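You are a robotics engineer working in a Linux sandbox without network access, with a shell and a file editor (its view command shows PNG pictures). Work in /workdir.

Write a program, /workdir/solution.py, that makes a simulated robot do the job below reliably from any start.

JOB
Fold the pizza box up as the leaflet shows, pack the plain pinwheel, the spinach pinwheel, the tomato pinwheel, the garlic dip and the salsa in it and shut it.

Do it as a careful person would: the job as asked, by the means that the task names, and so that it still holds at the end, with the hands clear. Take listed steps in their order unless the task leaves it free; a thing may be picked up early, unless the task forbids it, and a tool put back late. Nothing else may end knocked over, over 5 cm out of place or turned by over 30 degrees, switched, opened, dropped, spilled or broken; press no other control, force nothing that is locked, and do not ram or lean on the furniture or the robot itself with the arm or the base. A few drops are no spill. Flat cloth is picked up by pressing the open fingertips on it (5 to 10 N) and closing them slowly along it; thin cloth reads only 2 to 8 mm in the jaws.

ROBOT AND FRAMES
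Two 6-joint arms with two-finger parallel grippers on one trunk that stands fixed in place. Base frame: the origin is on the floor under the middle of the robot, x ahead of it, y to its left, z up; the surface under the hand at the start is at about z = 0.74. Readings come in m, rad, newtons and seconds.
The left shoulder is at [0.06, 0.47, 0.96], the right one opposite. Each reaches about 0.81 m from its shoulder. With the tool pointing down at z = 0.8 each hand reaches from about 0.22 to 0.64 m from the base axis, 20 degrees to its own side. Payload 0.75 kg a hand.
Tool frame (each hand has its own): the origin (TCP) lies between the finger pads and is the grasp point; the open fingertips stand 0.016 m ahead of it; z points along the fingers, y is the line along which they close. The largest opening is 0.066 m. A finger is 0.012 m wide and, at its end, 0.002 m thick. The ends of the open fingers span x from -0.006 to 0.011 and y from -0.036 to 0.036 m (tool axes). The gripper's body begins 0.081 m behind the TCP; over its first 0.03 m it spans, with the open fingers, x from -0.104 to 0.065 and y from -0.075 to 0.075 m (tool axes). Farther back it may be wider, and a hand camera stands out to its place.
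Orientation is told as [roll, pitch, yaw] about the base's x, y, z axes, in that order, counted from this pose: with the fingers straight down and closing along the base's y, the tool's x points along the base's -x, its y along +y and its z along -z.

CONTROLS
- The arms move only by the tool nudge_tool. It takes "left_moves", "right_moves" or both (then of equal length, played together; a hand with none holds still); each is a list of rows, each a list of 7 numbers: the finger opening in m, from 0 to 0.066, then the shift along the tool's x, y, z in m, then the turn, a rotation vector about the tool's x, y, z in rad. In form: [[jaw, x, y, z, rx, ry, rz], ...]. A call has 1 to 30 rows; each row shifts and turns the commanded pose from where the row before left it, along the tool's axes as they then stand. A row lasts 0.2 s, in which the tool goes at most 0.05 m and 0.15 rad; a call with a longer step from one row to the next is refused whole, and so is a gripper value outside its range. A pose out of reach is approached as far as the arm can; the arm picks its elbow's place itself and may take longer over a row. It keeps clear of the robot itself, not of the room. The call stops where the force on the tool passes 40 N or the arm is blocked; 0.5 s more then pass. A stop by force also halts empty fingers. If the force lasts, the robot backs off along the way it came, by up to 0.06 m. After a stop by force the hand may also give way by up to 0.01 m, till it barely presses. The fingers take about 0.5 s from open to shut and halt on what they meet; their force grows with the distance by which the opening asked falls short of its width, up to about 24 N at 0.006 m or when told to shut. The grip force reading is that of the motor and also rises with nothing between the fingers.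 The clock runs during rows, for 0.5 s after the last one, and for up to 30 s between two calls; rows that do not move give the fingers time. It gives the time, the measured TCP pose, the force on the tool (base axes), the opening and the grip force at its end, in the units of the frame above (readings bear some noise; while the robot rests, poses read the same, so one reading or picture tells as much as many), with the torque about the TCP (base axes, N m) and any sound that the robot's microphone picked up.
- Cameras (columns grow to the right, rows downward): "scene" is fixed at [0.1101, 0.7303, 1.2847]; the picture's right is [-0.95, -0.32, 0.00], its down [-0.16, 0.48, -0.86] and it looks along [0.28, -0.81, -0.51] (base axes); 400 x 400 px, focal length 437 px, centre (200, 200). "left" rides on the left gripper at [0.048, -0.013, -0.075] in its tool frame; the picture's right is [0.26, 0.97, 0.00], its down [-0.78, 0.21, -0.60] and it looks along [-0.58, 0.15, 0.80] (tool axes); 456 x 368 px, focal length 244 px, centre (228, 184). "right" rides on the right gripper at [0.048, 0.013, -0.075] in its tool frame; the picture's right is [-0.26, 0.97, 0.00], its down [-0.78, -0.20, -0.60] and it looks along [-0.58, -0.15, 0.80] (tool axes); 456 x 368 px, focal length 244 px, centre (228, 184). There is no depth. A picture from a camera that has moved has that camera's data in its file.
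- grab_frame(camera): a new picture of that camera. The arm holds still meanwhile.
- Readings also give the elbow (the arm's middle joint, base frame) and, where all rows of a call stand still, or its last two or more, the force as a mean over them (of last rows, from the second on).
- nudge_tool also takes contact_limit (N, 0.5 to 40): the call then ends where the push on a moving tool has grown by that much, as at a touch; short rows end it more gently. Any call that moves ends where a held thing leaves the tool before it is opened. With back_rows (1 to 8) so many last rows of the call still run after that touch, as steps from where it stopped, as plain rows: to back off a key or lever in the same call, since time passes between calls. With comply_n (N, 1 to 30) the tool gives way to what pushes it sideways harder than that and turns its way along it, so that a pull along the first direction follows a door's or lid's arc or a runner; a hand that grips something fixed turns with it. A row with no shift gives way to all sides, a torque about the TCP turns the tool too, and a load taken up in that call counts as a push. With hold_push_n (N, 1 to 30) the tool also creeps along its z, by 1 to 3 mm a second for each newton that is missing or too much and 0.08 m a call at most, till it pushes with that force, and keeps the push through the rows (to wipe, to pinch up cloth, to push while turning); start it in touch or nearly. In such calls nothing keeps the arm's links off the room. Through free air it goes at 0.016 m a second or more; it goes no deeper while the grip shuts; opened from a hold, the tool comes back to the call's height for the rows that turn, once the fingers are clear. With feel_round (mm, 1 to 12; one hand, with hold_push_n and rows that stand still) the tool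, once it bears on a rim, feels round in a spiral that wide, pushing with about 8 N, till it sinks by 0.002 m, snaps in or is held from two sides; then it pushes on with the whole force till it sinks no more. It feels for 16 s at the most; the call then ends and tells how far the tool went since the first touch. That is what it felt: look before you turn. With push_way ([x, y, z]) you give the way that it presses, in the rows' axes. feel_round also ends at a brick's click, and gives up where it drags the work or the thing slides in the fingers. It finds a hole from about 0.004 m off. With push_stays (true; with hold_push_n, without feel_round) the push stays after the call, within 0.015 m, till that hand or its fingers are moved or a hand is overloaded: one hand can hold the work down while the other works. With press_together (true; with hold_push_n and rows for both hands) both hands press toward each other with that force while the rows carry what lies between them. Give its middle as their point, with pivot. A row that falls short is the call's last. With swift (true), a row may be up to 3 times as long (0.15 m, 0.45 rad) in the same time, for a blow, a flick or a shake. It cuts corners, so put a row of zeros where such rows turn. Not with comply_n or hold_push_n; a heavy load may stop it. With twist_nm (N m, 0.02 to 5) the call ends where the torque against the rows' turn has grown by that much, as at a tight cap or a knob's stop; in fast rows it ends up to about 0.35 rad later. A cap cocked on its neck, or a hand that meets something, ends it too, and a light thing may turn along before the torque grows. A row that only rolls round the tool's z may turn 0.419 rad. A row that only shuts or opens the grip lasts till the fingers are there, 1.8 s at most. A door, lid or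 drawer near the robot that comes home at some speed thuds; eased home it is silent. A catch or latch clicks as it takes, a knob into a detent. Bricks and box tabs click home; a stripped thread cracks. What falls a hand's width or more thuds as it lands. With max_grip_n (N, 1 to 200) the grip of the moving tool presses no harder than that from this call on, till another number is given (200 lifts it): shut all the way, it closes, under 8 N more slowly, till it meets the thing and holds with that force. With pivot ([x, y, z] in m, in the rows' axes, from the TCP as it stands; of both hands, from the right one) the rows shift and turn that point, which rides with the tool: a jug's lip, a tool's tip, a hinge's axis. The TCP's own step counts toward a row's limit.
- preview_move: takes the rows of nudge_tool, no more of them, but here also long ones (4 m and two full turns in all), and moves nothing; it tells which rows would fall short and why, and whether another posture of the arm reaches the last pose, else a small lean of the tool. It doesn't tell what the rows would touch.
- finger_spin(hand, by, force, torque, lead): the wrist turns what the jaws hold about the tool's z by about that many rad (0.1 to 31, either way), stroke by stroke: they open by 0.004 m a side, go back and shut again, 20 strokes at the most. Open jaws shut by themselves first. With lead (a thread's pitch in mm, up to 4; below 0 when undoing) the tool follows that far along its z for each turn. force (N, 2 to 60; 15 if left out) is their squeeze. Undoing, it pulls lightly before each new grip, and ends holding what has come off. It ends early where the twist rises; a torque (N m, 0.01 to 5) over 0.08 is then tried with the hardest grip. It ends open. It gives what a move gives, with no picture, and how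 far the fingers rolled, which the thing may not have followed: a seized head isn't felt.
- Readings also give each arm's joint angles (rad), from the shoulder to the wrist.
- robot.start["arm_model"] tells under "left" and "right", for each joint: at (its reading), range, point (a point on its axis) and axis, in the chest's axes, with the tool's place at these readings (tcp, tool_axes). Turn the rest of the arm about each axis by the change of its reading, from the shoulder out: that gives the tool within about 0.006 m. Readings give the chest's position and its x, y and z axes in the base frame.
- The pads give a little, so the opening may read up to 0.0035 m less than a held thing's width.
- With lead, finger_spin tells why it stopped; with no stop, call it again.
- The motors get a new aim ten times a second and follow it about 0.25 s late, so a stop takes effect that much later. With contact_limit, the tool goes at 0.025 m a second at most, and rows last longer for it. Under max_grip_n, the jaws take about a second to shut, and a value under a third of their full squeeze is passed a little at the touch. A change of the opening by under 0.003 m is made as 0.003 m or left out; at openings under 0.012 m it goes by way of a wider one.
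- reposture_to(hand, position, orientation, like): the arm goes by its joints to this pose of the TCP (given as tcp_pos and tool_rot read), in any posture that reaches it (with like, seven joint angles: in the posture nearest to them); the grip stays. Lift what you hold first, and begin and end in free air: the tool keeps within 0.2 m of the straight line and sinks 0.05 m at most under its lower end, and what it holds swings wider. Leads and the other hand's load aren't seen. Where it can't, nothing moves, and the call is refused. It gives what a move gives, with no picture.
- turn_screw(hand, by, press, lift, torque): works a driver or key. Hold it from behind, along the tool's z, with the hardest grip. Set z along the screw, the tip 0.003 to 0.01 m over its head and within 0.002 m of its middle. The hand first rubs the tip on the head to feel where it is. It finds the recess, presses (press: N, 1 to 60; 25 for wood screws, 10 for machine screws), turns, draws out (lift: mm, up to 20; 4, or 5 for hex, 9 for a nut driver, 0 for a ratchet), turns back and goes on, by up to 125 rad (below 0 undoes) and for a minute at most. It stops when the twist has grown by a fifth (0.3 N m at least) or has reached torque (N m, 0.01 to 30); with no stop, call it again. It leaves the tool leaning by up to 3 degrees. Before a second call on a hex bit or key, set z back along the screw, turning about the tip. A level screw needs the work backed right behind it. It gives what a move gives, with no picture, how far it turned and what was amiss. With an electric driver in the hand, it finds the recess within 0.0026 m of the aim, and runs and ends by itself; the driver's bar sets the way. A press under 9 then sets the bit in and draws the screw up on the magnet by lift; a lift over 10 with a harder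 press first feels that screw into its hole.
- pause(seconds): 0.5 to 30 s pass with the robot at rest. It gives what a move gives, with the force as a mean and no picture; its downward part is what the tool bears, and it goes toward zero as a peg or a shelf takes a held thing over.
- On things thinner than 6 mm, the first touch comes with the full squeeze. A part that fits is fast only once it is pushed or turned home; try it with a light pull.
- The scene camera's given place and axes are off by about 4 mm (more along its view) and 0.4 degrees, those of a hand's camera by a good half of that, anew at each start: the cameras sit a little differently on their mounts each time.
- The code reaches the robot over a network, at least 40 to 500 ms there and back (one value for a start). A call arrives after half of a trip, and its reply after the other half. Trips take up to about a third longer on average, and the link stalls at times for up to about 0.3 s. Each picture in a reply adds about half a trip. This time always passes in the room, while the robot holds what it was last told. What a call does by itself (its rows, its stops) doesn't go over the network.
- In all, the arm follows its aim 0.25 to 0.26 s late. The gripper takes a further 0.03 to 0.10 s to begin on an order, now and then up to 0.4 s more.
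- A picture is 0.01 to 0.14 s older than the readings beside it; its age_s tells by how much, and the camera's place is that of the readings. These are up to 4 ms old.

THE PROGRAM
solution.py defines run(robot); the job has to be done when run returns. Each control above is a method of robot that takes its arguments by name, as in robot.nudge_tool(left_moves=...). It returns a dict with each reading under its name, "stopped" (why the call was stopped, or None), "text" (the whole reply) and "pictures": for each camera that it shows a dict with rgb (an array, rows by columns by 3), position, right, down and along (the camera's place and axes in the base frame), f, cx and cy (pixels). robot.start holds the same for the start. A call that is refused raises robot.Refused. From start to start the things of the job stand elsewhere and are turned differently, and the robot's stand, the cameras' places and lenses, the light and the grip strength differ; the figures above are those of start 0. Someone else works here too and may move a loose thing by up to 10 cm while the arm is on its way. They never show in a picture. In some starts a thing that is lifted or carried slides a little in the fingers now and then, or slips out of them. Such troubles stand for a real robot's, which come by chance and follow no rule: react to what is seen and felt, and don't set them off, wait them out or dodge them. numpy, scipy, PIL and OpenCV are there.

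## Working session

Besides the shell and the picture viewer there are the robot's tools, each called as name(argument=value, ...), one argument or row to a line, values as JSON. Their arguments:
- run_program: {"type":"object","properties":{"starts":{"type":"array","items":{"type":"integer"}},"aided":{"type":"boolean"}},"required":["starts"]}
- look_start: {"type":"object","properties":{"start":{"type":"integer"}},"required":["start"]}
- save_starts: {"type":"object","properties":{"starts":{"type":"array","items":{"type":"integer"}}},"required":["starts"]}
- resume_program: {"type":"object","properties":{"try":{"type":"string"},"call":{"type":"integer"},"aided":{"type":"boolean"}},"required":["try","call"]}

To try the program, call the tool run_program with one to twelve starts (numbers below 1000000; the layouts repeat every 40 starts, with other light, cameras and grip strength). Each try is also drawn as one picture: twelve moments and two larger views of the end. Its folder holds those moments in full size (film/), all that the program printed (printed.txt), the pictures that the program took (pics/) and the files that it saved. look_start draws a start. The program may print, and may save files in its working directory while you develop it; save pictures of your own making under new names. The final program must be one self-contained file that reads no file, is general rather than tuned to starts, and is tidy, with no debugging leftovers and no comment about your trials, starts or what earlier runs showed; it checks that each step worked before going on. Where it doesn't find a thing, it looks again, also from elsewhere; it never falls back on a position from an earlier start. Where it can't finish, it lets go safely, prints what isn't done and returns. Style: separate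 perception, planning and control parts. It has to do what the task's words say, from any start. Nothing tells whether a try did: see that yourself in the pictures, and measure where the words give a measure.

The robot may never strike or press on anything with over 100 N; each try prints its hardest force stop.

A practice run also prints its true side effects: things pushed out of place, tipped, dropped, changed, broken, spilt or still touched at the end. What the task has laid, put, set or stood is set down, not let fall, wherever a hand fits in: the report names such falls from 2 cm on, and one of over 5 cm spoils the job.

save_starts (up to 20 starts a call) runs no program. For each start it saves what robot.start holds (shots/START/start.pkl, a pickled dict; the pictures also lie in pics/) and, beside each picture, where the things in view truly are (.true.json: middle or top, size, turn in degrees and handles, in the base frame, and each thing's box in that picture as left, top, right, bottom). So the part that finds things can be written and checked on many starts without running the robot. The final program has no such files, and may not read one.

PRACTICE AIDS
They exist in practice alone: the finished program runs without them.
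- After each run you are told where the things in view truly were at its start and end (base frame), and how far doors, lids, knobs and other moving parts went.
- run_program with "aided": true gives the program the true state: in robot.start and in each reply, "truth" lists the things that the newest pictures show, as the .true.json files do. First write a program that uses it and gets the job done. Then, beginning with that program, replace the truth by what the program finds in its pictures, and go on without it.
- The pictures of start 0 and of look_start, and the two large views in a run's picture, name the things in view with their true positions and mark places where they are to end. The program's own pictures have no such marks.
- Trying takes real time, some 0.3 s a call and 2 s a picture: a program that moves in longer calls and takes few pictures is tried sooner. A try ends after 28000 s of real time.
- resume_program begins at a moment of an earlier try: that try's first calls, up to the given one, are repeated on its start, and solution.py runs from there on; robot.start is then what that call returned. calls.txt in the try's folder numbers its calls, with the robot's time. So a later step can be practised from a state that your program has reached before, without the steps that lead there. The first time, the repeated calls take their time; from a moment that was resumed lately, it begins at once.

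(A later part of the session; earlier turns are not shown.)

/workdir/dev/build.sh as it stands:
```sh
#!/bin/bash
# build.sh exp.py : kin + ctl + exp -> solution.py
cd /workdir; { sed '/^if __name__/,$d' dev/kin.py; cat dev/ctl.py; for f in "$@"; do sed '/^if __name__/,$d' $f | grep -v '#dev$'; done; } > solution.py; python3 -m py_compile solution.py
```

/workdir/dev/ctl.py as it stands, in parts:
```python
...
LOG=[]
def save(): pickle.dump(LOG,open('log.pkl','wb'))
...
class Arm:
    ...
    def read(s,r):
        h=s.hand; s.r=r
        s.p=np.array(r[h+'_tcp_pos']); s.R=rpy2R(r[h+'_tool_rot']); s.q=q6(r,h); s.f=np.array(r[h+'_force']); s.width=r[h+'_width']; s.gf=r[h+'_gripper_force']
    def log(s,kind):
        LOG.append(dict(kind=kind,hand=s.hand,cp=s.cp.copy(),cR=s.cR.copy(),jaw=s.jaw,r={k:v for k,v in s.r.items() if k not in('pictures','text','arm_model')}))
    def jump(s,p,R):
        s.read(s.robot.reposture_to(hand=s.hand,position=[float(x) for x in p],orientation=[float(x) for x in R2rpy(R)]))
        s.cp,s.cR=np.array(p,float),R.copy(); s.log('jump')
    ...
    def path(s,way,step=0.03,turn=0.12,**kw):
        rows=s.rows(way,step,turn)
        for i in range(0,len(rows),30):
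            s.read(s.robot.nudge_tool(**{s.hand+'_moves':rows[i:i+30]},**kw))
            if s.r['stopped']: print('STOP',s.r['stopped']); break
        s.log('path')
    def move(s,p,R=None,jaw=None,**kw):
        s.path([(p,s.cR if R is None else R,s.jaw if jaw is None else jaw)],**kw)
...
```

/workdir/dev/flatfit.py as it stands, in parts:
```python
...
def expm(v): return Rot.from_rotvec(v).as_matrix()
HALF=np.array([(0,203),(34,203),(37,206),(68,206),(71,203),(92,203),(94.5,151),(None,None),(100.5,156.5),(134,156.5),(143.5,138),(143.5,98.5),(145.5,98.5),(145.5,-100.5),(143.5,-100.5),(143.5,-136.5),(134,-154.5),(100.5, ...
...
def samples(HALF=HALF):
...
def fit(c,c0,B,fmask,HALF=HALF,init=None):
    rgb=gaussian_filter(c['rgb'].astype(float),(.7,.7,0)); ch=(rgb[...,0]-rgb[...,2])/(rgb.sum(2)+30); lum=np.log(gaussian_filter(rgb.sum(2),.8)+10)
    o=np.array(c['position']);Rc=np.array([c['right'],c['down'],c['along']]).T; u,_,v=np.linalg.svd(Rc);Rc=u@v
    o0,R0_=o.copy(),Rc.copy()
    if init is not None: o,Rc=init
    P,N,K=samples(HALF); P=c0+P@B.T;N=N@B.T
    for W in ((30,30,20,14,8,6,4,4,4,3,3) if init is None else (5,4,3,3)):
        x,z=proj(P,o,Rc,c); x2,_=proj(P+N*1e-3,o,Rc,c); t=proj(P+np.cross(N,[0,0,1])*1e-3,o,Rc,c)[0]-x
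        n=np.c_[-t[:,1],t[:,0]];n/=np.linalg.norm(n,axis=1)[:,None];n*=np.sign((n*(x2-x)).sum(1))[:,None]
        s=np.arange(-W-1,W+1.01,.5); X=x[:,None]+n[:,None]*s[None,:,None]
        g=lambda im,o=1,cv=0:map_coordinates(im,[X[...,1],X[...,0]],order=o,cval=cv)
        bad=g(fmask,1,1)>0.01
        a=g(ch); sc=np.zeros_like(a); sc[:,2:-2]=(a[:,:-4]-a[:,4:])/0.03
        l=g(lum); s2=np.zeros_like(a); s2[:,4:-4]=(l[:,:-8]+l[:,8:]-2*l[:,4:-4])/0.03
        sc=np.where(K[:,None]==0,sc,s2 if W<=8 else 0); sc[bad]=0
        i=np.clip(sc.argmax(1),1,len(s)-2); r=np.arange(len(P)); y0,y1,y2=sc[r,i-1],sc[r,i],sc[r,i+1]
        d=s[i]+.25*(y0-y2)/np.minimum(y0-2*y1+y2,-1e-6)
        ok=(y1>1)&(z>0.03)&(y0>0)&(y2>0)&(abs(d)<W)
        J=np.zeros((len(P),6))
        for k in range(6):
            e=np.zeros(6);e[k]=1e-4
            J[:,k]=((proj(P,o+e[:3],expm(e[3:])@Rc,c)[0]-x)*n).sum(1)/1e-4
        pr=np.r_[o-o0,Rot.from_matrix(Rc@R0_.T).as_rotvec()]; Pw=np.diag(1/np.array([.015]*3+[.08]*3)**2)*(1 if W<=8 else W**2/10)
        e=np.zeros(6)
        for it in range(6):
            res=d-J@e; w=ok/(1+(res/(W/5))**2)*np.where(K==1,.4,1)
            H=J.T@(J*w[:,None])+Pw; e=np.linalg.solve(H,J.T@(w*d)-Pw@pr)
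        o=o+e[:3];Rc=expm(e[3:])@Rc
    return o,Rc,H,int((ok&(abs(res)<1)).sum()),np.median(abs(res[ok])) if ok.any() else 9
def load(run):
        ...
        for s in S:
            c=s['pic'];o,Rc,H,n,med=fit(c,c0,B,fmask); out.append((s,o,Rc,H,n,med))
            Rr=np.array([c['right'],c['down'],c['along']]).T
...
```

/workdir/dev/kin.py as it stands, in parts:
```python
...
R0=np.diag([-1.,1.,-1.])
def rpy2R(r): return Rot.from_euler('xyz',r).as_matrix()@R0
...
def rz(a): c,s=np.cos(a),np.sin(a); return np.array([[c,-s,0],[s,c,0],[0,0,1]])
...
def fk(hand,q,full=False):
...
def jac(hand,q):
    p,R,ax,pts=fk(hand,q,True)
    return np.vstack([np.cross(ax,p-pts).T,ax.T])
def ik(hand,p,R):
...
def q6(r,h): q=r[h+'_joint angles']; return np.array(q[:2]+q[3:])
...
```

```bash
cd /workdir; python3 - <<'E'
s=open('dev/flatfit.py').read()
s=s.replace("    return o,Rc,H,int(","    global MEAS; MEAS=(P[ok],(x+n*d[:,None])[ok],n[ok],np.nonzero(ok)[0])\n    return o,Rc,H,int(")
s=s.replace("out.append((s,o,Rc,H,n,med))","s['meas']=MEAS; out.append((s,o,Rc,H,n,med))")
open('dev/flatfit.py','w').write(s)
E
python3 dev/flatfit.py
cat > tmp/err2.py <<'E'
import sys; sys.path.insert(0,'dev')
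from flatfit import *
from scipy.optimize import least_squares
np.set_printoptions(precision=2,suppress=True,linewidth=170)
def grav(q):
    p,R,ax,pts=fk('right',q,True)
    ms=[(0.8,(pts[1]+pts[2])/2,2),(0.6,(pts[2]+pts[4])/2,4),(0.8,pts[4]+R[:,2]*0.08,6)]
    t=np.zeros(6)
    for m,c,n in ms:
        for j in range(n): t[j]+=ax[j]@np.cross(c-pts[j],[0,0,-9.81*m])
    return t
K=samples()[2]
for st in (0,3,9):
    D=[d for d in pickle.load(open(f'tmp/fit{st}.pkl','rb')) if d[4]>90 and d[5]<0.5]
    pre=[]
    for s,o,Rc,H,n,med in D:
        c=s['pic']; q=s['q']; p,R=fk('right',q);Rr=np.array([c['right'],c['down'],c['along']]).T
        pre.append((q,R.T@(c['position']-p),R.T@Rr,grav(q),np.tanh(jac('right',q)[:3].T@s['f']/0.3),s['meas'],c))
    def res(x,mode,raw=False):
        out=[]
        for q,po,Ro,g,bl,(P,X,n,ix),c in pre:
            dq=x[:6].copy()
            if 'g' in mode: dq+=x[12:18]*g*.1
            if 'b' in mode: dq+=x[18:24]*bl
            p2,R2=fk('right',q+dq)
            o=p2+R2@(po+x[6:9])+(x[24:27] if 'o' in mode else 0);Rc=R2@expm(x[9:12])@Ro
            if 'z' in mode: Rc=rz(x[31])@Rc; o=rz(x[31])@(o-[.35,-.2,0])+[.35,-.2,0]
            Dd=(P-o)@Rc; u=Dd[:,:2]/Dd[:,2:]
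            if 'l' in mode: u=u*(1+x[27]+x[28]*(u**2).sum(1))[:,None]+x[29:31]
            out.append(((u*c['f']+[c['cx']-.5,c['cy']-.5]-X)*n).sum(1)*np.where(K[ix]==1,.5,1))
        if raw: return np.concatenate(out)
        return np.r_[np.concatenate(out),x[:6]/.05,x[6:9]/.002,x[9:12]/.005,x[12:18]/.2,x[18:24]/.02,x[24:27]/.005,x[27:]/.05]
    for mode in ('','oz','l','loz','gloz','gbloz'):
        r=least_squares(res,np.zeros(32),args=(mode,),loss='soft_l1',x_scale=.01,ftol=1e-4)
        x=r.x;e=res(x,mode,True)
        print(st,mode,round(r.cost),'med %.2f'%np.median(abs(e)),'off',np.degrees(x[:6]),'cam',x[6:9]*1e3,np.degrees(x[9:12]),'lens',x[27:31]*100,'base',x[24:27]*1e3,np.degrees(x[31:]))
        if 'g' in mode: print('        g',np.degrees(x[12:18]*.1),'bl',np.degrees(x[18:24]))
E
python3 tmp/err2.py
```

```text
0  2320 med 0.64 off [-0.2  -0.62  0.82  1.95 -1.93 -3.45] cam [-0.58  0.18  1.66] [-0.3  -0.21  0.01] lens [0. 0. 0. 0.] base [0. 0. 0.] [0.]
0 oz 1308 med 0.38 off [-0.12 -0.4  -0.77  1.65 -1.23 -3.98] cam [-1.55  0.23  0.82] [-0.15 -0.11 -0.02] lens [0. 0. 0. 0.] base [-8.22 -4.75 -6.11] [-0.87]
0 l 2299 med 0.65 off [-0.23 -0.6   0.77  1.96 -1.89 -3.58] cam [-0.47  0.69  1.62] [-0.38 -0.37 -0.01] lens [ 0.27 -0.41  0.51  0.23] base [-0.  0. -0.] [0.]
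0 loz 1282 med 0.40 off [-0.11 -0.35 -0.82  1.65 -1.22 -4.06] cam [-2.1   0.1   0.99] [-0.16 -0.32  0.  ] lens [ 0.06 -0.43  0.17  0.58] base [-8.21 -4.89 -5.69] [-0.91]
0 gloz 1244 med 0.39 off [-0.11 -0.17 -0.72  1.69 -1.14 -3.93] cam [-1.97 -0.13  0.35] [-0.12 -0.49 -0.  ] lens [ 0.17 -0.44  0.09  0.91] base [-8.06 -4.98 -6.01] [-0.8]
        g [ 0.   -0.02 -0.08  0.15 -0.42 -0.  ] bl [ 0.  0. -0.  0.  0. -0.]
0 gbloz 1233 med 0.39 off [-0.09 -0.24 -0.76  1.67 -1.19 -3.96] cam [-2.14 -0.07  1.18] [-0.13 -0.42  0.03] lens [ 0.05 -0.44  0.09  0.73] base [-7.78 -4.81 -5.64] [-0.82]
        g [-0.   -0.02 -0.03  0.27 -0.43  0.  ] bl [-0.01 -0.01  0.03 -0.04 -0.02 -0.  ]
3  2784 med 0.66 off [ 1.66 -0.82  1.88 -3.09 -3.7  -1.82] cam [-0.31  0.27  1.36] [ 0.2  -0.04 -0.04] lens [0. 0. 0. 0.] base [0. 0. 0.] [0.]
3 oz 1569 med 0.35 off [ 1.56 -0.14  0.24 -3.14 -2.87 -2.28] cam [-1.12  0.8   3.19] [ 0.32 -0.02 -0.03] lens [0. 0. 0. 0.] base [-5.97 -2.81 -0.78] [-0.47]
3 l 2486 med 0.59 off [ 1.54 -0.65  1.74 -3.   -3.6  -1.98] cam [ 1.86 -0.46  3.75] [-0.07  0.88  0.03] lens [-0.25  0.3  -0.53 -3.19] base [ 0.  0. -0.] [0.]
3 loz 1535 med 0.34 off [ 1.5  -0.21  0.28 -3.12 -2.86 -2.32] cam [-0.58  1.04  3.52] [ 0.25  0.1  -0.06] lens [ 0.25 -0.32  0.17 -0.59] base [-6.02 -2.55 -1.32] [-0.42]
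3 gloz 1508 med 0.33 off [ 1.59 -0.43  0.19 -3.14 -2.79 -2.32] cam [-0.68  1.01  3.63] [ 0.24  0.17 -0.05] lens [ 0.18 -0.3   0.14 -0.73] base [-5.34 -2.51 -2.01] [-0.51]
        g [ 0.    0.02  0.05  0.4  -0.14 -0.  ] bl [ 0.  0.  0. -0. -0.  0.]
3 gbloz 1500 med 0.34 off [ 1.6  -0.4   0.11 -3.16 -2.74 -2.32] cam [-0.57  0.93  3.31] [ 0.21  0.14 -0.05] lens [ 0.28 -0.32  0.16 -0.68] base [-5.41 -2.53 -2.27] [-0.52]
        g [-0.    0.02  0.06  0.4  -0.22 -0.  ] bl [ 0.   -0.   -0.02  0.02  0.04  0.  ]
9  2346 med 0.62 off [-0.06 -0.84  1.17  1.4  -1.73 65.34] cam [-10.89 -50.49  -3.92] [  0.09  -0.06 -63.04] lens [0. 0. 0. 0.] base [0. 0. 0.] [0.]
9 oz 927 med 0.37 off [ 0.15 -0.93  0.07  0.94 -1.25  2.34] cam [ 3.64  1.94 -1.9 ] [-0.13 -0.19 -0.11] lens [0. 0. 0. 0.] base [-6.99 -4.9  -4.16] [-0.3]
9 l 2118 med 0.62 off [-0.05 -0.94  1.28  1.31 -1.71  3.19] cam [ 7.03  3.29 -6.15] [-0.27  0.12 -1.17] lens [ 1.45  1.14  1.01 -1.19] base [ 0. -0.  0.] [0.]
9 loz 919 med 0.36 off [ 0.15 -0.91  0.1   0.95 -1.28  2.33] cam [ 3.83  1.87 -1.99] [-0.16 -0.09 -0.07] lens [-0.12  0.29 -0.08 -0.24] base [-6.86 -4.85 -4.05] [-0.28]
9 gloz 900 med 0.36 off [ 0.15 -0.92  0.18  0.95 -1.2   2.4 ] cam [ 4.25  2.11 -4.85] [-0.11 -0.29 -0.1 ] lens [ 0.13  0.35 -0.02  0.15] base [-7.12 -5.07 -6.88] [-0.23]
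        g [-0.   -0.   -0.06 -0.63 -0.56 -0.  ] bl [-0. -0. -0. -0.  0. -0.]
9 gbloz 868 med 0.35 off [ 0.1  -0.86  0.19  0.99 -1.13  2.27] cam [ 4.04  2.38 -5.56] [-0.04 -0.36 -0.06] lens [0.03 0.31 0.   0.27] base [-7.57 -5.29 -8.14] [-0.28]
        g [ 0.   -0.01 -0.11 -0.95 -0.61  0.  ] bl [-0.02 -0.04  0.05 -0.02 -0.07  0.  ]
```

```bash
cd /workdir
cat > tmp/servo.py <<'E'
import sys; sys.path.insert(0,'dev')
from kin import *
import pickle
np.set_printoptions(precision=3,suppress=True,linewidth=170)
import matplotlib
E
cat > tmp/servo.py <<'E'
import sys; sys.path.insert(0,'dev')
from kin import *
import pickle
np.set_printoptions(precision=3,suppress=True,linewidth=170)
def grav(q):
    p,R,ax,pts=fk('right',q,True)
    ms=[(0.8,(pts[1]+pts[2])/2,2),(0.6,(pts[2]+pts[4])/2,4),(0.8,pts[4]+R[:,2]*0.08,6)]
    t=np.zeros(6)
    for m,c,n in ms:
        for j in range(n): t[j]+=ax[j]@np.cross(c-pts[j],[0,0,-9.81*m])
    return t
for st in (0,3,9):
    L=[l for l in pickle.load(open(f'runs/005_start{st}/log.pkl','rb')) if l['kind'] in('path','pause') and l['hand']=='right']
    rows=[];prev=None
    for l in L:
        qc=ik('right',l['cp'],l['cR']); r=l['r']; q=ik('right',np.array(r['right_tcp_pos']),rpy2R(r['right_tool_rot'])); q=q6(r,'right')
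        tau=jac('right',q).T@np.r_[r['right_force'],r['right_moment']]
        if prev is not None: rows.append((q-qc,grav(q),qc-prev,tau,l['kind']=='pause',q-pq))
        if l['kind']=='path': prev=qc
        pq=q
    E,G,Dq,T,PA,MV=[np.array(x) for x in zip(*rows)]
    print('start',st,'move in pause',np.abs(MV[PA]).max(0))
    for j in range(6):
        m=(abs(Dq[:,j])>0.04)&~PA
        A=np.c_[np.ones(m.sum()),G[m,j],np.sign(Dq[m,j])]; x=np.linalg.lstsq(A,E[m,j],rcond=None)[0]
        A2=np.c_[np.ones(len(E)),G[:,j],T[:,j]]; x2=np.linalg.lstsq(A2,E[:,j],rcond=None)[0]
        print(j,m.sum(),'c,g,sign',x*1e3,'sd %.1f'%(np.std(A@x-E[m,j])*1e3),'| c,g,tau',x2*1e3,'sd %.1f'%(np.std(A2@x2-E[:,j])*1e3),'G range',G[:,j].min().round(2),G[:,j].max().round(2))
    if st==9:
        for r in rows[:24]: print(r[0]*1e3,r[2])
E
python3 tmp/servo.py
```

```text
Traceback (most recent call last):
  File "/workdir/tmp/servo.py", line 18, in <module>
    if prev is not None: rows.append((q-qc,grav(q),qc-prev,tau,l['kind']=='pause',q-pq))
                                      ~^~~
TypeError: unsupported operand type(s) for -: 'float' and 'NoneType'
```

```bash
cd /workdir; sed -i 's/        tau=jac/        if qc is None: prev=None; continue\n        tau=jac/' tmp/servo.py; sed -i 's/        if prev is not None: rows/        if prev is not None and qc is not None: rows/' tmp/servo.py; python3 tmp/servo.py; cat runs/005_start*/printed.txt | head
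```

```text
start 0 move in pause [0.003 0.004 0.01  0.009 0.002 0.012]
0 26 c,g,sign [-0.592  0.    -4.682] sd 10.9 | c,g,tau [-1.495  0.     4.256] sd 13.2 G range 0.0 0.0
1 29 c,g,sign [-48.749   5.951  -8.173] sd 30.0 | c,g,tau [-44.99    5.402   0.036] sd 31.6 G range 3.18 8.06
2 35 c,g,sign [-80.489  39.417   1.748] sd 54.5 | c,g,tau [14.429  7.38  -0.204] sd 58.7 G range 2.2 3.27
3 34 c,g,sign [ 14.489 -29.398  -3.528] sd 17.3 | c,g,tau [ 13.389 -41.485  29.025] sd 16.0 G range -0.3 0.1
4 37 c,g,sign [-32.441 -76.743  -2.585] sd 41.2 | c,g,tau [ -37.387 -104.136    2.92 ] sd 45.2 G range -0.3 0.12
5 39 c,g,sign [ 24.059   0.    -11.632] sd 44.1 | c,g,tau [22.961 -0.    95.3  ] sd 44.6 G range -0.0 0.0
start 3 move in pause [0.002 0.002 0.007 0.002 0.007 0.002]
0 28 c,g,sign [ 1.074  0.    -5.185] sd 2.8 | c,g,tau [1.357 0.    6.526] sd 5.6 G range 0.0 0.0
1 31 c,g,sign [-19.148   3.67  -11.635] sd 6.3 | c,g,tau [-0.982  1.005 -2.272] sd 11.3 G range 3.85 7.69
2 34 c,g,sign [-26.206  10.052  -8.64 ] sd 7.1 | c,g,tau [-23.329   9.277   2.981] sd 6.2 G range 2.46 3.14
3 29 c,g,sign [  1.031 -27.645  -2.878] sd 8.4 | c,g,tau [  0.673 -39.512   3.73 ] sd 8.8 G range -0.22 0.15
4 37 c,g,sign [ -5.847 -15.42   -3.745] sd 5.3 | c,g,tau [-5.223 -9.722 -0.41 ] sd 6.2 G range -0.28 0.15
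5 36 c,g,sign [-2.657  0.    -9.396] sd 6.9 | c,g,tau [-2.723  0.    78.824] sd 7.1 G range -0.0 0.0
start 9 move in pause [0.002 0.002 0.004 0.005 0.005 0.005]
0 28 c,g,sign [ 63.778   0.    -54.171] sd 185.2 | c,g,tau [  50.332    0.    -133.535] sd 181.8 G range 0.0 0.0
1 34 c,g,sign [-575.219  110.151 -106.168] sd 154.2 | c,g,tau [-418.696   80.229    7.115] sd 177.2 G range 3.5 8.03
2 35 c,g,sign [-397.732  132.764  -83.9  ] sd 300.7 | c,g,tau [-147.593   35.243   -0.366] sd 306.1 G range 2.45 3.06
3 36 c,g,sign [ -64.332 -663.645  -54.03 ] sd 169.8 | c,g,tau [ -68.201 -653.896 -193.169] sd 168.7 G range -0.3 0.37
4 38 c,g,sign [ -104.885 -1856.685   -85.981] sd 274.9 | c,g,tau [  -75.613 -1447.77     -2.682] sd 263.5 G range -0.27 0.19
5 40 c,g,sign [-1178.502    -0.     -143.347] sd 1827.0 | c,g,tau [-1073.752     0.    -1927.533] sd 1744.0 G range -0.0 0.0
[ -6.511  34.206 -20.131   5.765   7.255  -9.838] [ 0.011 -0.037  0.065  0.011 -0.026  0.073]
[ -6.511  32.206 -20.131   5.765   7.255  -7.838] [0. 0. 0. 0. 0. 0.]
[  6.481  17.497 -12.271  14.27    6.93  -17.211] [-0.081 -0.638  1.037 -0.069 -0.737  0.929]
[  8.184  -4.635  -6.008  11.766  -2.011 -17.134] [-0.009  0.052 -0.002  0.019  0.044  0.024]
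[  8.184  -4.635  -6.008  13.766  -0.011 -15.134] [0. 0. 0. 0. 0. 0.]
[-9.234 13.99   4.144  8.988  1.007  0.076] [ 0.031  0.065 -0.403 -0.222  0.519 -2.12 ]
[ -1.04   26.243 -16.94    6.292  10.982  -9.932] [-0.006 -0.066  0.086  0.033 -0.088  0.106]
[ -1.04   24.243 -16.94    6.292   8.982  -9.932] [0. 0. 0. 0. 0. 0.]
[ -7.561  11.504  -7.021  11.077   1.801 -19.111] [ 0.296 -0.163  0.262  0.033 -0.375  2.285]
[ 1.538 -9.217 11.962  9.525 -1.342 -6.694] [-0.023  0.066 -0.101 -0.005  0.064 -0.01 ]
[ 1.538 -9.217  7.962  9.525 -0.342 -6.694] [0. 0. 0. 0. 0. 0.]
[  2.843  -5.727 -13.603  20.641  10.509  -9.62 ] [-0.266  0.1    0.211 -0.299 -0.222 -1.476]
[ 6.505 -6.375  2.953 10.554  2.91  -4.122] [-0.011  0.024 -0.049  0.094  0.097 -0.015]
[ 6.505 -5.375  1.953 12.554  2.91  -4.122] [0. 0. 0. 0. 0. 0.]
[ 4.941 -4.116  3.506  3.265  9.732 -3.251] [-0.052  0.006 -0.252  0.564  0.168 -0.181]
[ -6.048   6.509 -12.586  11.814  11.071 -11.857] [ 0.079 -0.011  0.046 -0.098 -0.113  0.063]
[ -6.048   6.509 -12.586   9.814   8.071  -9.857] [0. 0. 0. 0. 0. 0.]
[ -5.099  14.053 -15.954  20.265   7.133  -6.714] [ 0.085 -0.297  0.451 -0.74  -0.289 -1.04 ]
[ -8.598  14.162 -14.86    8.225   5.65   -6.086] [ 0.027 -0.117  0.099  0.077  0.008 -0.006]
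[ -8.598  12.162 -14.86    8.225   5.65   -6.086] [0. 0. 0. 0. 0. 0.]
[  5.676   8.656 -14.061   7.482  10.925 -20.872] [-0.208  0.276 -0.144  0.727  0.152  1.809]
[ 5.998  4.384 -8.693 11.856  8.907 -7.008] [-0.017  0.004  0.019  0.005 -0.07  -0.052]
[ 5.998  4.384 -8.693 11.856  7.907 -7.008] [0. 0. 0. 0. 0. 0.]
[  7.116  -7.154  11.57   13.648  -3.43  -14.262] [-0.019  0.188 -0.278 -0.086  0.218  0.371]
```

```bash
cd /workdir; python3 - <<'E'
import pickle,collections
L=pickle.load(open('runs/005_start9/log.pkl','rb'))
c=collections.Counter(k for l in L if 'r' in l for k in l['r']); print({k:v for k,v in c.items() if v<70})
for l in L:
    if 'r' in l:
        for k in l['r']:
            if c[k]<10: print(k,l['r'][k])
E
cat > dev/e2.py <<'E'
def run(robot):
    A=Arm(robot,'right'); Lf=Arm(robot,'left')
    rng=np.random.default_rng(int(A.p[0]*1e4))
    Lf.jump([0.3,0.45,1.05],R0)
    try:
      for arm,s in ((A,1),(Lf,-1)):
       if s<0: A.jump([0.35,-0.4,1.0],R0)
       for k in range(8 if s>0 else 4):
        while True:
            R=rz(rng.uniform(-1.5,1.5))@rpy2R([rng.uniform(-.4,.4),rng.uniform(-.4,.3),0])
            p=np.array([rng.uniform(.28,.46),s*rng.uniform(-.5,-.05),0.82 if s>0 else 0.92])
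            q=ik(arm.hand,p,R)
            if q is not None and q[2]>0.6 and abs(q[5])<2.6 and q[4]<1.9 and q[4]>.5: break
        arm.jump(p+[0,0,.05],R); arm.move(p,R)
        for i in range(14):
            qq=q+rng.uniform(-1,1,6)*[.03,.04,.04,.04,.04,.05]
            arm.move(*fk(arm.hand,qq),step=0.005 if i%2 else 0.02)
        arm.move(p+[0,0,.05],R)
    finally: save()
E
dev/build.sh dev/e2.py
```

```text
{"right joints allow a turn about the tool's z of": 48, 'left_mean force': 24, 'right_mean force': 24, 'right hand out of reach, approached as far as the arm can': 6}
right hand out of reach, approached as far as the arm can row 16 (row 16: joint 6 at its end (1 is at the shoulder); short by 0.005 m and 0.105 rad)
right hand out of reach, approached as far as the arm can row 4 (row 4: joint 6 at its end (1 is at the shoulder); short by 0.006 m and 0.052 rad)
right hand out of reach, approached as far as the arm can row 1 (row 1: joint 6 at its end (1 is at the shoulder); short by 0.002 m and 0.122 rad)
right hand out of reach, approached as far as the arm can row 2 (row 2: joint 6 at its end (1 is at the shoulder); short by 0.009 m and 0.035 rad)
right hand out of reach, approached as far as the arm can row 6 (row 6: joint 6 at its end (1 is at the shoulder); short by 0.005 m and 0.105 rad)
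right hand out of reach, approached as far as the arm can row 18 (row 18: joint 6 at its end (1 is at the shoulder); short by 0.001 m and 0.087 rad)
```

run_program(
  starts=[9,3],
)

```text
start 9: the program ran to its end; ended at 258 s after 206 calls; force stops 0; side effects: none; picture: runs/006_start9/film.png
truly, at the start (base frame, m): pizza box middle [0.393, -0.234, 0.741], turned 164.0 degrees; plain pinwheel middle [0.582, 0.172, 0.754], turned -85.0 degrees; pizza box inside top [0.393, -0.235, 0.743], turned 164.0 degrees; spinach pinwheel middle [0.497, 0.165, 0.754], turned -15.0 degrees; tomato pinwheel middle [0.413, 0.157, 0.754], turned 55.0 degrees; garlic dip middle [0.549, 0.087, 0.754], turned 95.0 degrees; salsa middle [0.46, 0.079, 0.754], turned 95.0 degrees; black serving tray middle [0.501, 0.124, 0.746], turned 95.0 degrees; pizza box right front ear middle [0.311, -0.079, 0.741], turned to -0.0 degrees (shut 90.0, open 0.0); pizza box inner wall middle [0.442, -0.059, 0.741], turned to 0.0 degrees (shut 90.0, open 0.0); pizza box right side middle [0.277, -0.201, 0.741], turned to 0.0 degrees (shut 90.0, open 0.0); pizza box wall top middle [0.435, -0.085, 0.741], turned to -0.0 degrees (shut 90.0, open 0.0); pizza box front wall middle [0.427, -0.112, 0.741], turned to -0.0 degrees (shut 90.0, open 0.0); small orange t-shirt middle [0.472, 0.368, 0.772], its own corners (two of the hem, then the upper outer ends) [[0.551, 0.373, 0.741], [0.479, 0.365, 0.741], [0.423, 0.467, 0.741], [0.527, 0.291, 0.741]], the middle of its top edge [0.388, 0.391, 0.745], 20% lying open; pizza box right back ear middle [0.243, -0.323, 0.741], turned to 0.0 degrees (shut 90.0, open 0.0); pizza box back wall middle [0.36, -0.355, 0.741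], turned to -0.0 degrees (shut 90.0, open 0.0)
truly, at the end (base frame, m): pizza box middle [0.393, -0.234, 0.741], turned 164.0 degrees; plain pinwheel middle [0.582, 0.172, 0.754], turned -85.0 degrees; pizza box inside top [0.393, -0.235, 0.743], turned 164.0 degrees; spinach pinwheel middle [0.497, 0.165, 0.754], turned -15.0 degrees; tomato pinwheel middle [0.413, 0.157, 0.754], turned 55.0 degrees; garlic dip middle [0.549, 0.087, 0.754], turned 95.0 degrees; salsa middle [0.46, 0.079, 0.754], turned 95.0 degrees; pizza box right front ear middle [0.311, -0.079, 0.741], turned to -0.0 degrees (shut 90.0, open 0.0); pizza box back wall middle [0.36, -0.355, 0.741], turned to -0.0 degrees (shut 90.0, open 0.0); pizza box lid middle [0.327, -0.472, 0.741], turned to -0.0 degrees (shut 90.0, open 0.0); pizza box inner wall middle [0.442, -0.059, 0.741], turned to 0.0 degrees (shut 90.0, open 0.0); pizza box left back ear middle [0.476, -0.387, 0.741], turned to 0.0 degrees (shut 90.0, open 0.0); pizza box left lid wing middle [0.434, -0.505, 0.741], turned to 0.0 degrees (shut 90.0, open 0.0); pizza box wall top middle [0.435, -0.085, 0.741], turned to -0.0 degrees (shut 90.0, open 0.0); black serving tray middle [0.501, 0.124, 0.746], turned 95.0 degrees; pizza box front wall middle [0.427, -0.112, 0.741], turned to -0.0 degrees (shut 90.0, open 0.0)
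truly, parts that move: pizza box right front ear turns from 90 (shut) to 0 (open) degrees: -0 at the start, -0 to -0 on the way, -0 at the end; pizza box inner wall turns from 90 (shut) to 0 (open) degrees: 0 at the start, 0 to 0 on the way, 0 at the end; pizza box right side turns from 90 (shut) to 0 (open) degrees: 0 at the start, 0 to 0 on the way, 0 at the end; pizza box wall top turns from 90 (shut) to 0 (open) degrees: -0 at the start, -0 to -0 on the way, -0 at the end; pizza box front wall turns from 90 (shut) to 0 (open) degrees: -0 at the start, -0 to -0 on the way, -0 at the end; pizza box right back ear turns from 90 (shut) to 0 (open) degrees: 0 at the start, 0 to 0 on the way, 0 at the end; pizza box back wall turns from 90 (shut) to 0 (open) degrees: -0 at the start, -0 to -0 on the way, -0 at the end; pizza box left front ear turns from 90 (shut) to 0 (open) degrees: -0 at the start, -0 to -0 on the way, -0 at the end

start 3: the program ran to its end; ended at 309 s after 206 calls; force stops 0; side effects: none; picture: runs/006_start3/film.png
truly, at the start (base frame, m): pizza box middle [0.381, -0.163, 0.741], turned -169.0 degrees; plain pinwheel middle [0.525, 0.194, 0.754], turned -84.0 degrees; pizza box inside top [0.382, -0.165, 0.743], turned -169.0 degrees; spinach pinwheel middle [0.44, 0.184, 0.754], turned -14.0 degrees; tomato pinwheel middle [0.356, 0.175, 0.754], turned 56.0 degrees; garlic dip middle [0.494, 0.108, 0.754], turned 96.0 degrees; salsa middle [0.404, 0.098, 0.754], turned 96.0 degrees; black serving tray middle [0.445, 0.144, 0.746], turned 96.0 degrees; pizza box front wall middle [0.357, -0.039, 0.741], turned to -0.0 degrees (shut 90.0, open 0.0); pizza box left side middle [0.5, -0.139, 0.741], turned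 to 0.0 degrees (shut 90.0, open 0.0); pizza box wall top middle [0.352, -0.012, 0.741], turned to -0.0 degrees (shut 90.0, open 0.0); pizza box left front ear middle [0.475, -0.014, 0.741], turned to -0.0 degrees (shut 90.0, open 0.0); pizza box inner wall middle [0.346, 0.015, 0.741], turned to 0.0 degrees (shut 90.0, open 0.0); pizza box back wall middle [0.406, -0.287, 0.741], turned to -0.0 degrees (shut 90.0, open 0.0); pizza box left back ear middle [0.525, -0.263, 0.741], turned to 0.0 degrees (shut 90.0, open 0.0); small orange t-shirt middle [0.422, 0.418, 0.772], its own corners (two of the hem, then the upper outer ends) [[0.501, 0.423, 0.741], [0.429, 0.415, 0.741], [0.373, 0.517, 0.741], [0.477, 0.341, 0.741]], the middle of its top edge [0.338, 0.441, 0.745], 20% lying open
truly, at the end (base frame, m): pizza box middle [0.381, -0.163, 0.741], turned -169.0 degrees; plain pinwheel middle [0.525, 0.194, 0.754], turned -84.0 degrees; pizza box inside top [0.382, -0.165, 0.743], turned -169.0 degrees; spinach pinwheel middle [0.44, 0.184, 0.754], turned -14.0 degrees; tomato pinwheel middle [0.356, 0.175, 0.754], turned 56.0 degrees; garlic dip middle [0.494, 0.108, 0.754], turned 96.0 degrees; salsa middle [0.404, 0.098, 0.754], turned 96.0 degrees; black serving tray middle [0.445, 0.144, 0.746], turned 96.0 degrees; pizza box right lid wing middle [0.321, -0.43, 0.741], turned to 0.0 degrees (shut 90.0, open 0.0); pizza box lid middle [0.43, -0.405, 0.741], turned to 0.0 degrees (shut 90.0, open 0.0); small orange t-shirt middle [0.422, 0.418, 0.772], its own corners (two of the hem, then the upper outer ends) [[0.501, 0.423, 0.741], [0.429, 0.415, 0.741], [0.373, 0.517, 0.741], [0.477, 0.341, 0.741]], the middle of its top edge [0.338, 0.441, 0.745],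 20% lying open; pizza box back wall middle [0.406, -0.287, 0.741], turned to -0.0 degrees (shut 90.0, open 0.0); pizza box inner wall middle [0.346, 0.015, 0.741], turned to 0.0 degrees (shut 90.0, open 0.0); pizza box lid flap middle [0.452, -0.52, 0.741], turned to 0.0 degrees (shut 90.0, open 0.0); pizza box left front ear middle [0.475, -0.014, 0.741], turned to -0.0 degrees (shut 90.0, open 0.0); pizza box wall top middle [0.352, -0.012, 0.741], turned to -0.0 degrees (shut 90.0, open 0.0)
truly, parts that move: pizza box front wall turns from 90 (shut) to 0 (open) degrees: -0 at the start, -0 to -0 on the way, -0 at the end; pizza box left side turns from 90 (shut) to 0 (open) degrees: 0 at the start, 0 to 0 on the way, 0 at the end; pizza box wall top turns from 90 (shut) to 0 (open) degrees: -0 at the start, -0 to -0 on the way, -0 at the end; pizza box left front ear turns from 90 (shut) to 0 (open) degrees: -0 at the start, -0 to -0 on the way, -0 at the end; pizza box inner wall turns from 90 (shut) to 0 (open) degrees: 0 at the start, 0 to 0 on the way, 0 at the end; pizza box back wall turns from 90 (shut) to 0 (open) degrees: -0 at the start, -0 to -0 on the way, -0 at the end; pizza box left back ear turns from 90 (shut) to 0 (open) degrees: 0 at the start, 0 to 0 on the way, 0 at the end; pizza box right lid wing turns from 90 (shut) to 0 (open) degrees: 0 at the start, 0 to 0 on the way, 0 at the end
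```

```bash
cd /workdir; cat > tmp/servo2.py <<'E'
import sys; sys.path.insert(0,'dev')
from kin import *
import pickle
from scipy.optimize import least_squares
from PIL import Image,ImageDraw
np.set_printoptions(precision=2,suppress=True,linewidth=170)
def grav(h,q):
    p,R,ax,pts=fk(h,q,True)
    ms=[(0.8,(pts[1]+pts[2])/2,2),(0.6,(pts[2]+pts[4])/2,4),(0.8,pts[4]+R[:,2]*0.08,6)]
    t=np.zeros(6)
    for m,c,n in ms:
        for j in range(n): t[j]+=ax[j]@np.cross(c-pts[j],[0,0,-9.81*m])
    return t
im=Image.new('RGB',(1500,1000),'white');dr=ImageDraw.Draw(im);row=0
for st in (9,3):
  for h in('right','left'):
    L=[l for l in pickle.load(open(f'runs/006_start{st}/log.pkl','rb')) if l['hand']==h]
    rows=[];pq=None
    for l in L:
        qc=ik(h,l['cp'],l['cR']); r=l['r']; q=q6(r,h)
        if any('reach' in k for k in r): print('reach')
        if pq is not None and l['kind']=='path': rows.append((q-qc,grav(h,q),qc-pq,jac(h,q).T@np.r_[r[h+'_force'],r[h+'_moment']],q-pq))
        pq=q
    E,G,Dq,T,MV=[np.array(x) for x in zip(*rows)]
    print(st,h)
    for j in range(6):
        def f(x):
            b=x[0]+x[1]*G[:,j]; w=x[2]+x[3]*abs(G[:,j])
            return np.clip(-Dq[:,j],b-w,b+w)-E[:,j]
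        r=least_squares(lambda x:np.r_[f(x)/.002,x[[1,3]]/.02],[0,0,.005,0],loss='soft_l1')
        A2=np.c_[np.ones(len(E)),G[:,j],E[:,j]]; x2=np.linalg.lstsq(A2,T[:,j],rcond=None)[0]
        print(j,'bias,g,width,wg',r.x*1e3,'sd %.1f'%(f(r.x).std()*1e3),'G',G[:,j].min().round(2),G[:,j].max().round(2),'tau=',x2,'sd %.2f'%np.std(A2@x2-T[:,j]))
        x0,y0=j*250+125,row*250+125
        dr.line([x0-120,y0,x0+120,y0],fill='gray');dr.line([x0,y0-120,x0,y0+120],fill='gray')
        for a,b,g in zip(Dq[:,j],E[:,j],G[:,j]):
            k=(g-G[:,j].min())/(np.ptp(G[:,j])+1e-9)
            if abs(a)<.08: dr.ellipse([x0+a*1500-2,y0-b*4000-2,x0+a*1500+2,y0-b*4000+2],fill=(int(255*k),0,int(255*(1-k))))
    row+=1
im.save('tmp/m.png')
E
python3 tmp/servo2.py
```

```text
9 right
0 bias,g,width,wg [-0.57  0.    5.9   0.  ] sd 2.0 G 0.0 0.0 tau= [-0.04  0.   30.76] sd 0.28
1 bias,g,width,wg [0.51 3.08 3.97 1.43] sd 2.2 G 4.26 7.7 tau= [ 0.15 -0.22 81.64] sd 0.90
2 bias,g,width,wg [3.2  1.58 3.63 1.91] sd 3.6 G 2.01 2.94 tau= [ -0.63  -0.2  168.62] sd 1.03
3 bias,g,width,wg [ 0.7  18.41  2.26  4.73] sd 3.2 G -0.18 0.09 tau= [-0.02  0.19  3.38] sd 0.18
4 bias,g,width,wg [ 1.14 10.74  2.9  -1.3 ] sd 3.9 G -0.27 0.09 tau= [-0.05 -0.15 17.45] sd 1.05
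5 bias,g,width,wg [-1.38 -0.    6.92  0.  ] sd 4.1 G -0.0 0.0 tau= [ 0.02 -0.   10.72] sd 0.07
9 left
0 bias,g,width,wg [-0.28  0.    4.47  0.  ] sd 1.7 G 0.0 0.0 tau= [ 0.04  0.   24.46] sd 0.31
1 bias,g,width,wg [-5.27  4.01 -1.56  2.39] sd 2.9 G 4.47 7.25 tau= [ 0.57 -0.21 53.68] sd 0.86
2 bias,g,width,wg [ 65.88 -19.51  26.54  -6.33] sd 4.0 G 2.81 3.1 tau= [ -5.     1.26 162.94] sd 1.23
3 bias,g,width,wg [-0.18 21.13  2.97 -8.24] sd 2.5 G -0.09 0.13 tau= [ 0.03 -0.63 21.72] sd 0.17
4 bias,g,width,wg [  1.91  16.47   4.13 -15.79] sd 3.9 G -0.21 0.09 tau= [ -0.11  -0.53 -13.68] sd 1.19
5 bias,g,width,wg [-1.    0.    6.31  0.  ] sd 3.4 G -0.0 0.0 tau= [ 0.02 -0.   12.61] sd 0.06
3 right
0 bias,g,width,wg [-0.75 -0.    6.19  0.  ] sd 1.8 G 0.0 0.0 tau= [ 0.04  0.   27.68] sd 0.32
1 bias,g,width,wg [-1.73  3.45  2.06  1.73] sd 1.7 G 3.97 6.76 tau= [ 0.55 -0.28 74.85] sd 0.84
2 bias,g,width,wg [-1.09  3.62  7.98  0.04] sd 2.2 G 1.86 2.9 tau= [  0.85  -0.99 209.22] sd 0.80
3 bias,g,width,wg [ 0.92 13.51  3.41 -3.55] sd 3.1 G -0.11 0.21 tau= [-0.01  0.15  6.53] sd 0.23
4 bias,g,width,wg [1.29 9.23 2.4  0.67] sd 3.2 G -0.23 0.07 tau= [-0.11  0.41 56.67] sd 0.96
5 bias,g,width,wg [-1.97  0.    6.7   0.  ] sd 3.9 G -0.0 0.0 tau= [ 0.02 -0.   10.67] sd 0.06
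3 left
0 bias,g,width,wg [-0.56  0.    6.16  0.  ] sd 1.3 G 0.0 0.0 tau= [-0.    0.   39.36] sd 0.29
1 bias,g,width,wg [-0.16  3.03  2.67  1.68] sd 2.0 G 5.49 7.19 tau= [-0.84  0.06 42.2 ] sd 0.98
2 bias,g,width,wg [ 4.96  1.39 16.22 -2.51] sd 3.1 G 2.71 3.22 tau= [  1.19  -1.07 210.73] sd 1.08
3 bias,g,width,wg [ 1.51 14.63  2.69  3.63] sd 2.0 G -0.06 0.16 tau= [-0.04 -0.51 16.84] sd 0.22
4 bias,g,width,wg [ 1.25 19.61  1.33  7.89] sd 3.2 G -0.23 0.02 tau= [  0.11   3.12 -79.01] sd 1.31
5 bias,g,width,wg [-1.02  0.    5.78  0.  ] sd 2.5 G -0.0 0.0 tau= [ 0.02  0.   14.08] sd 0.05
```

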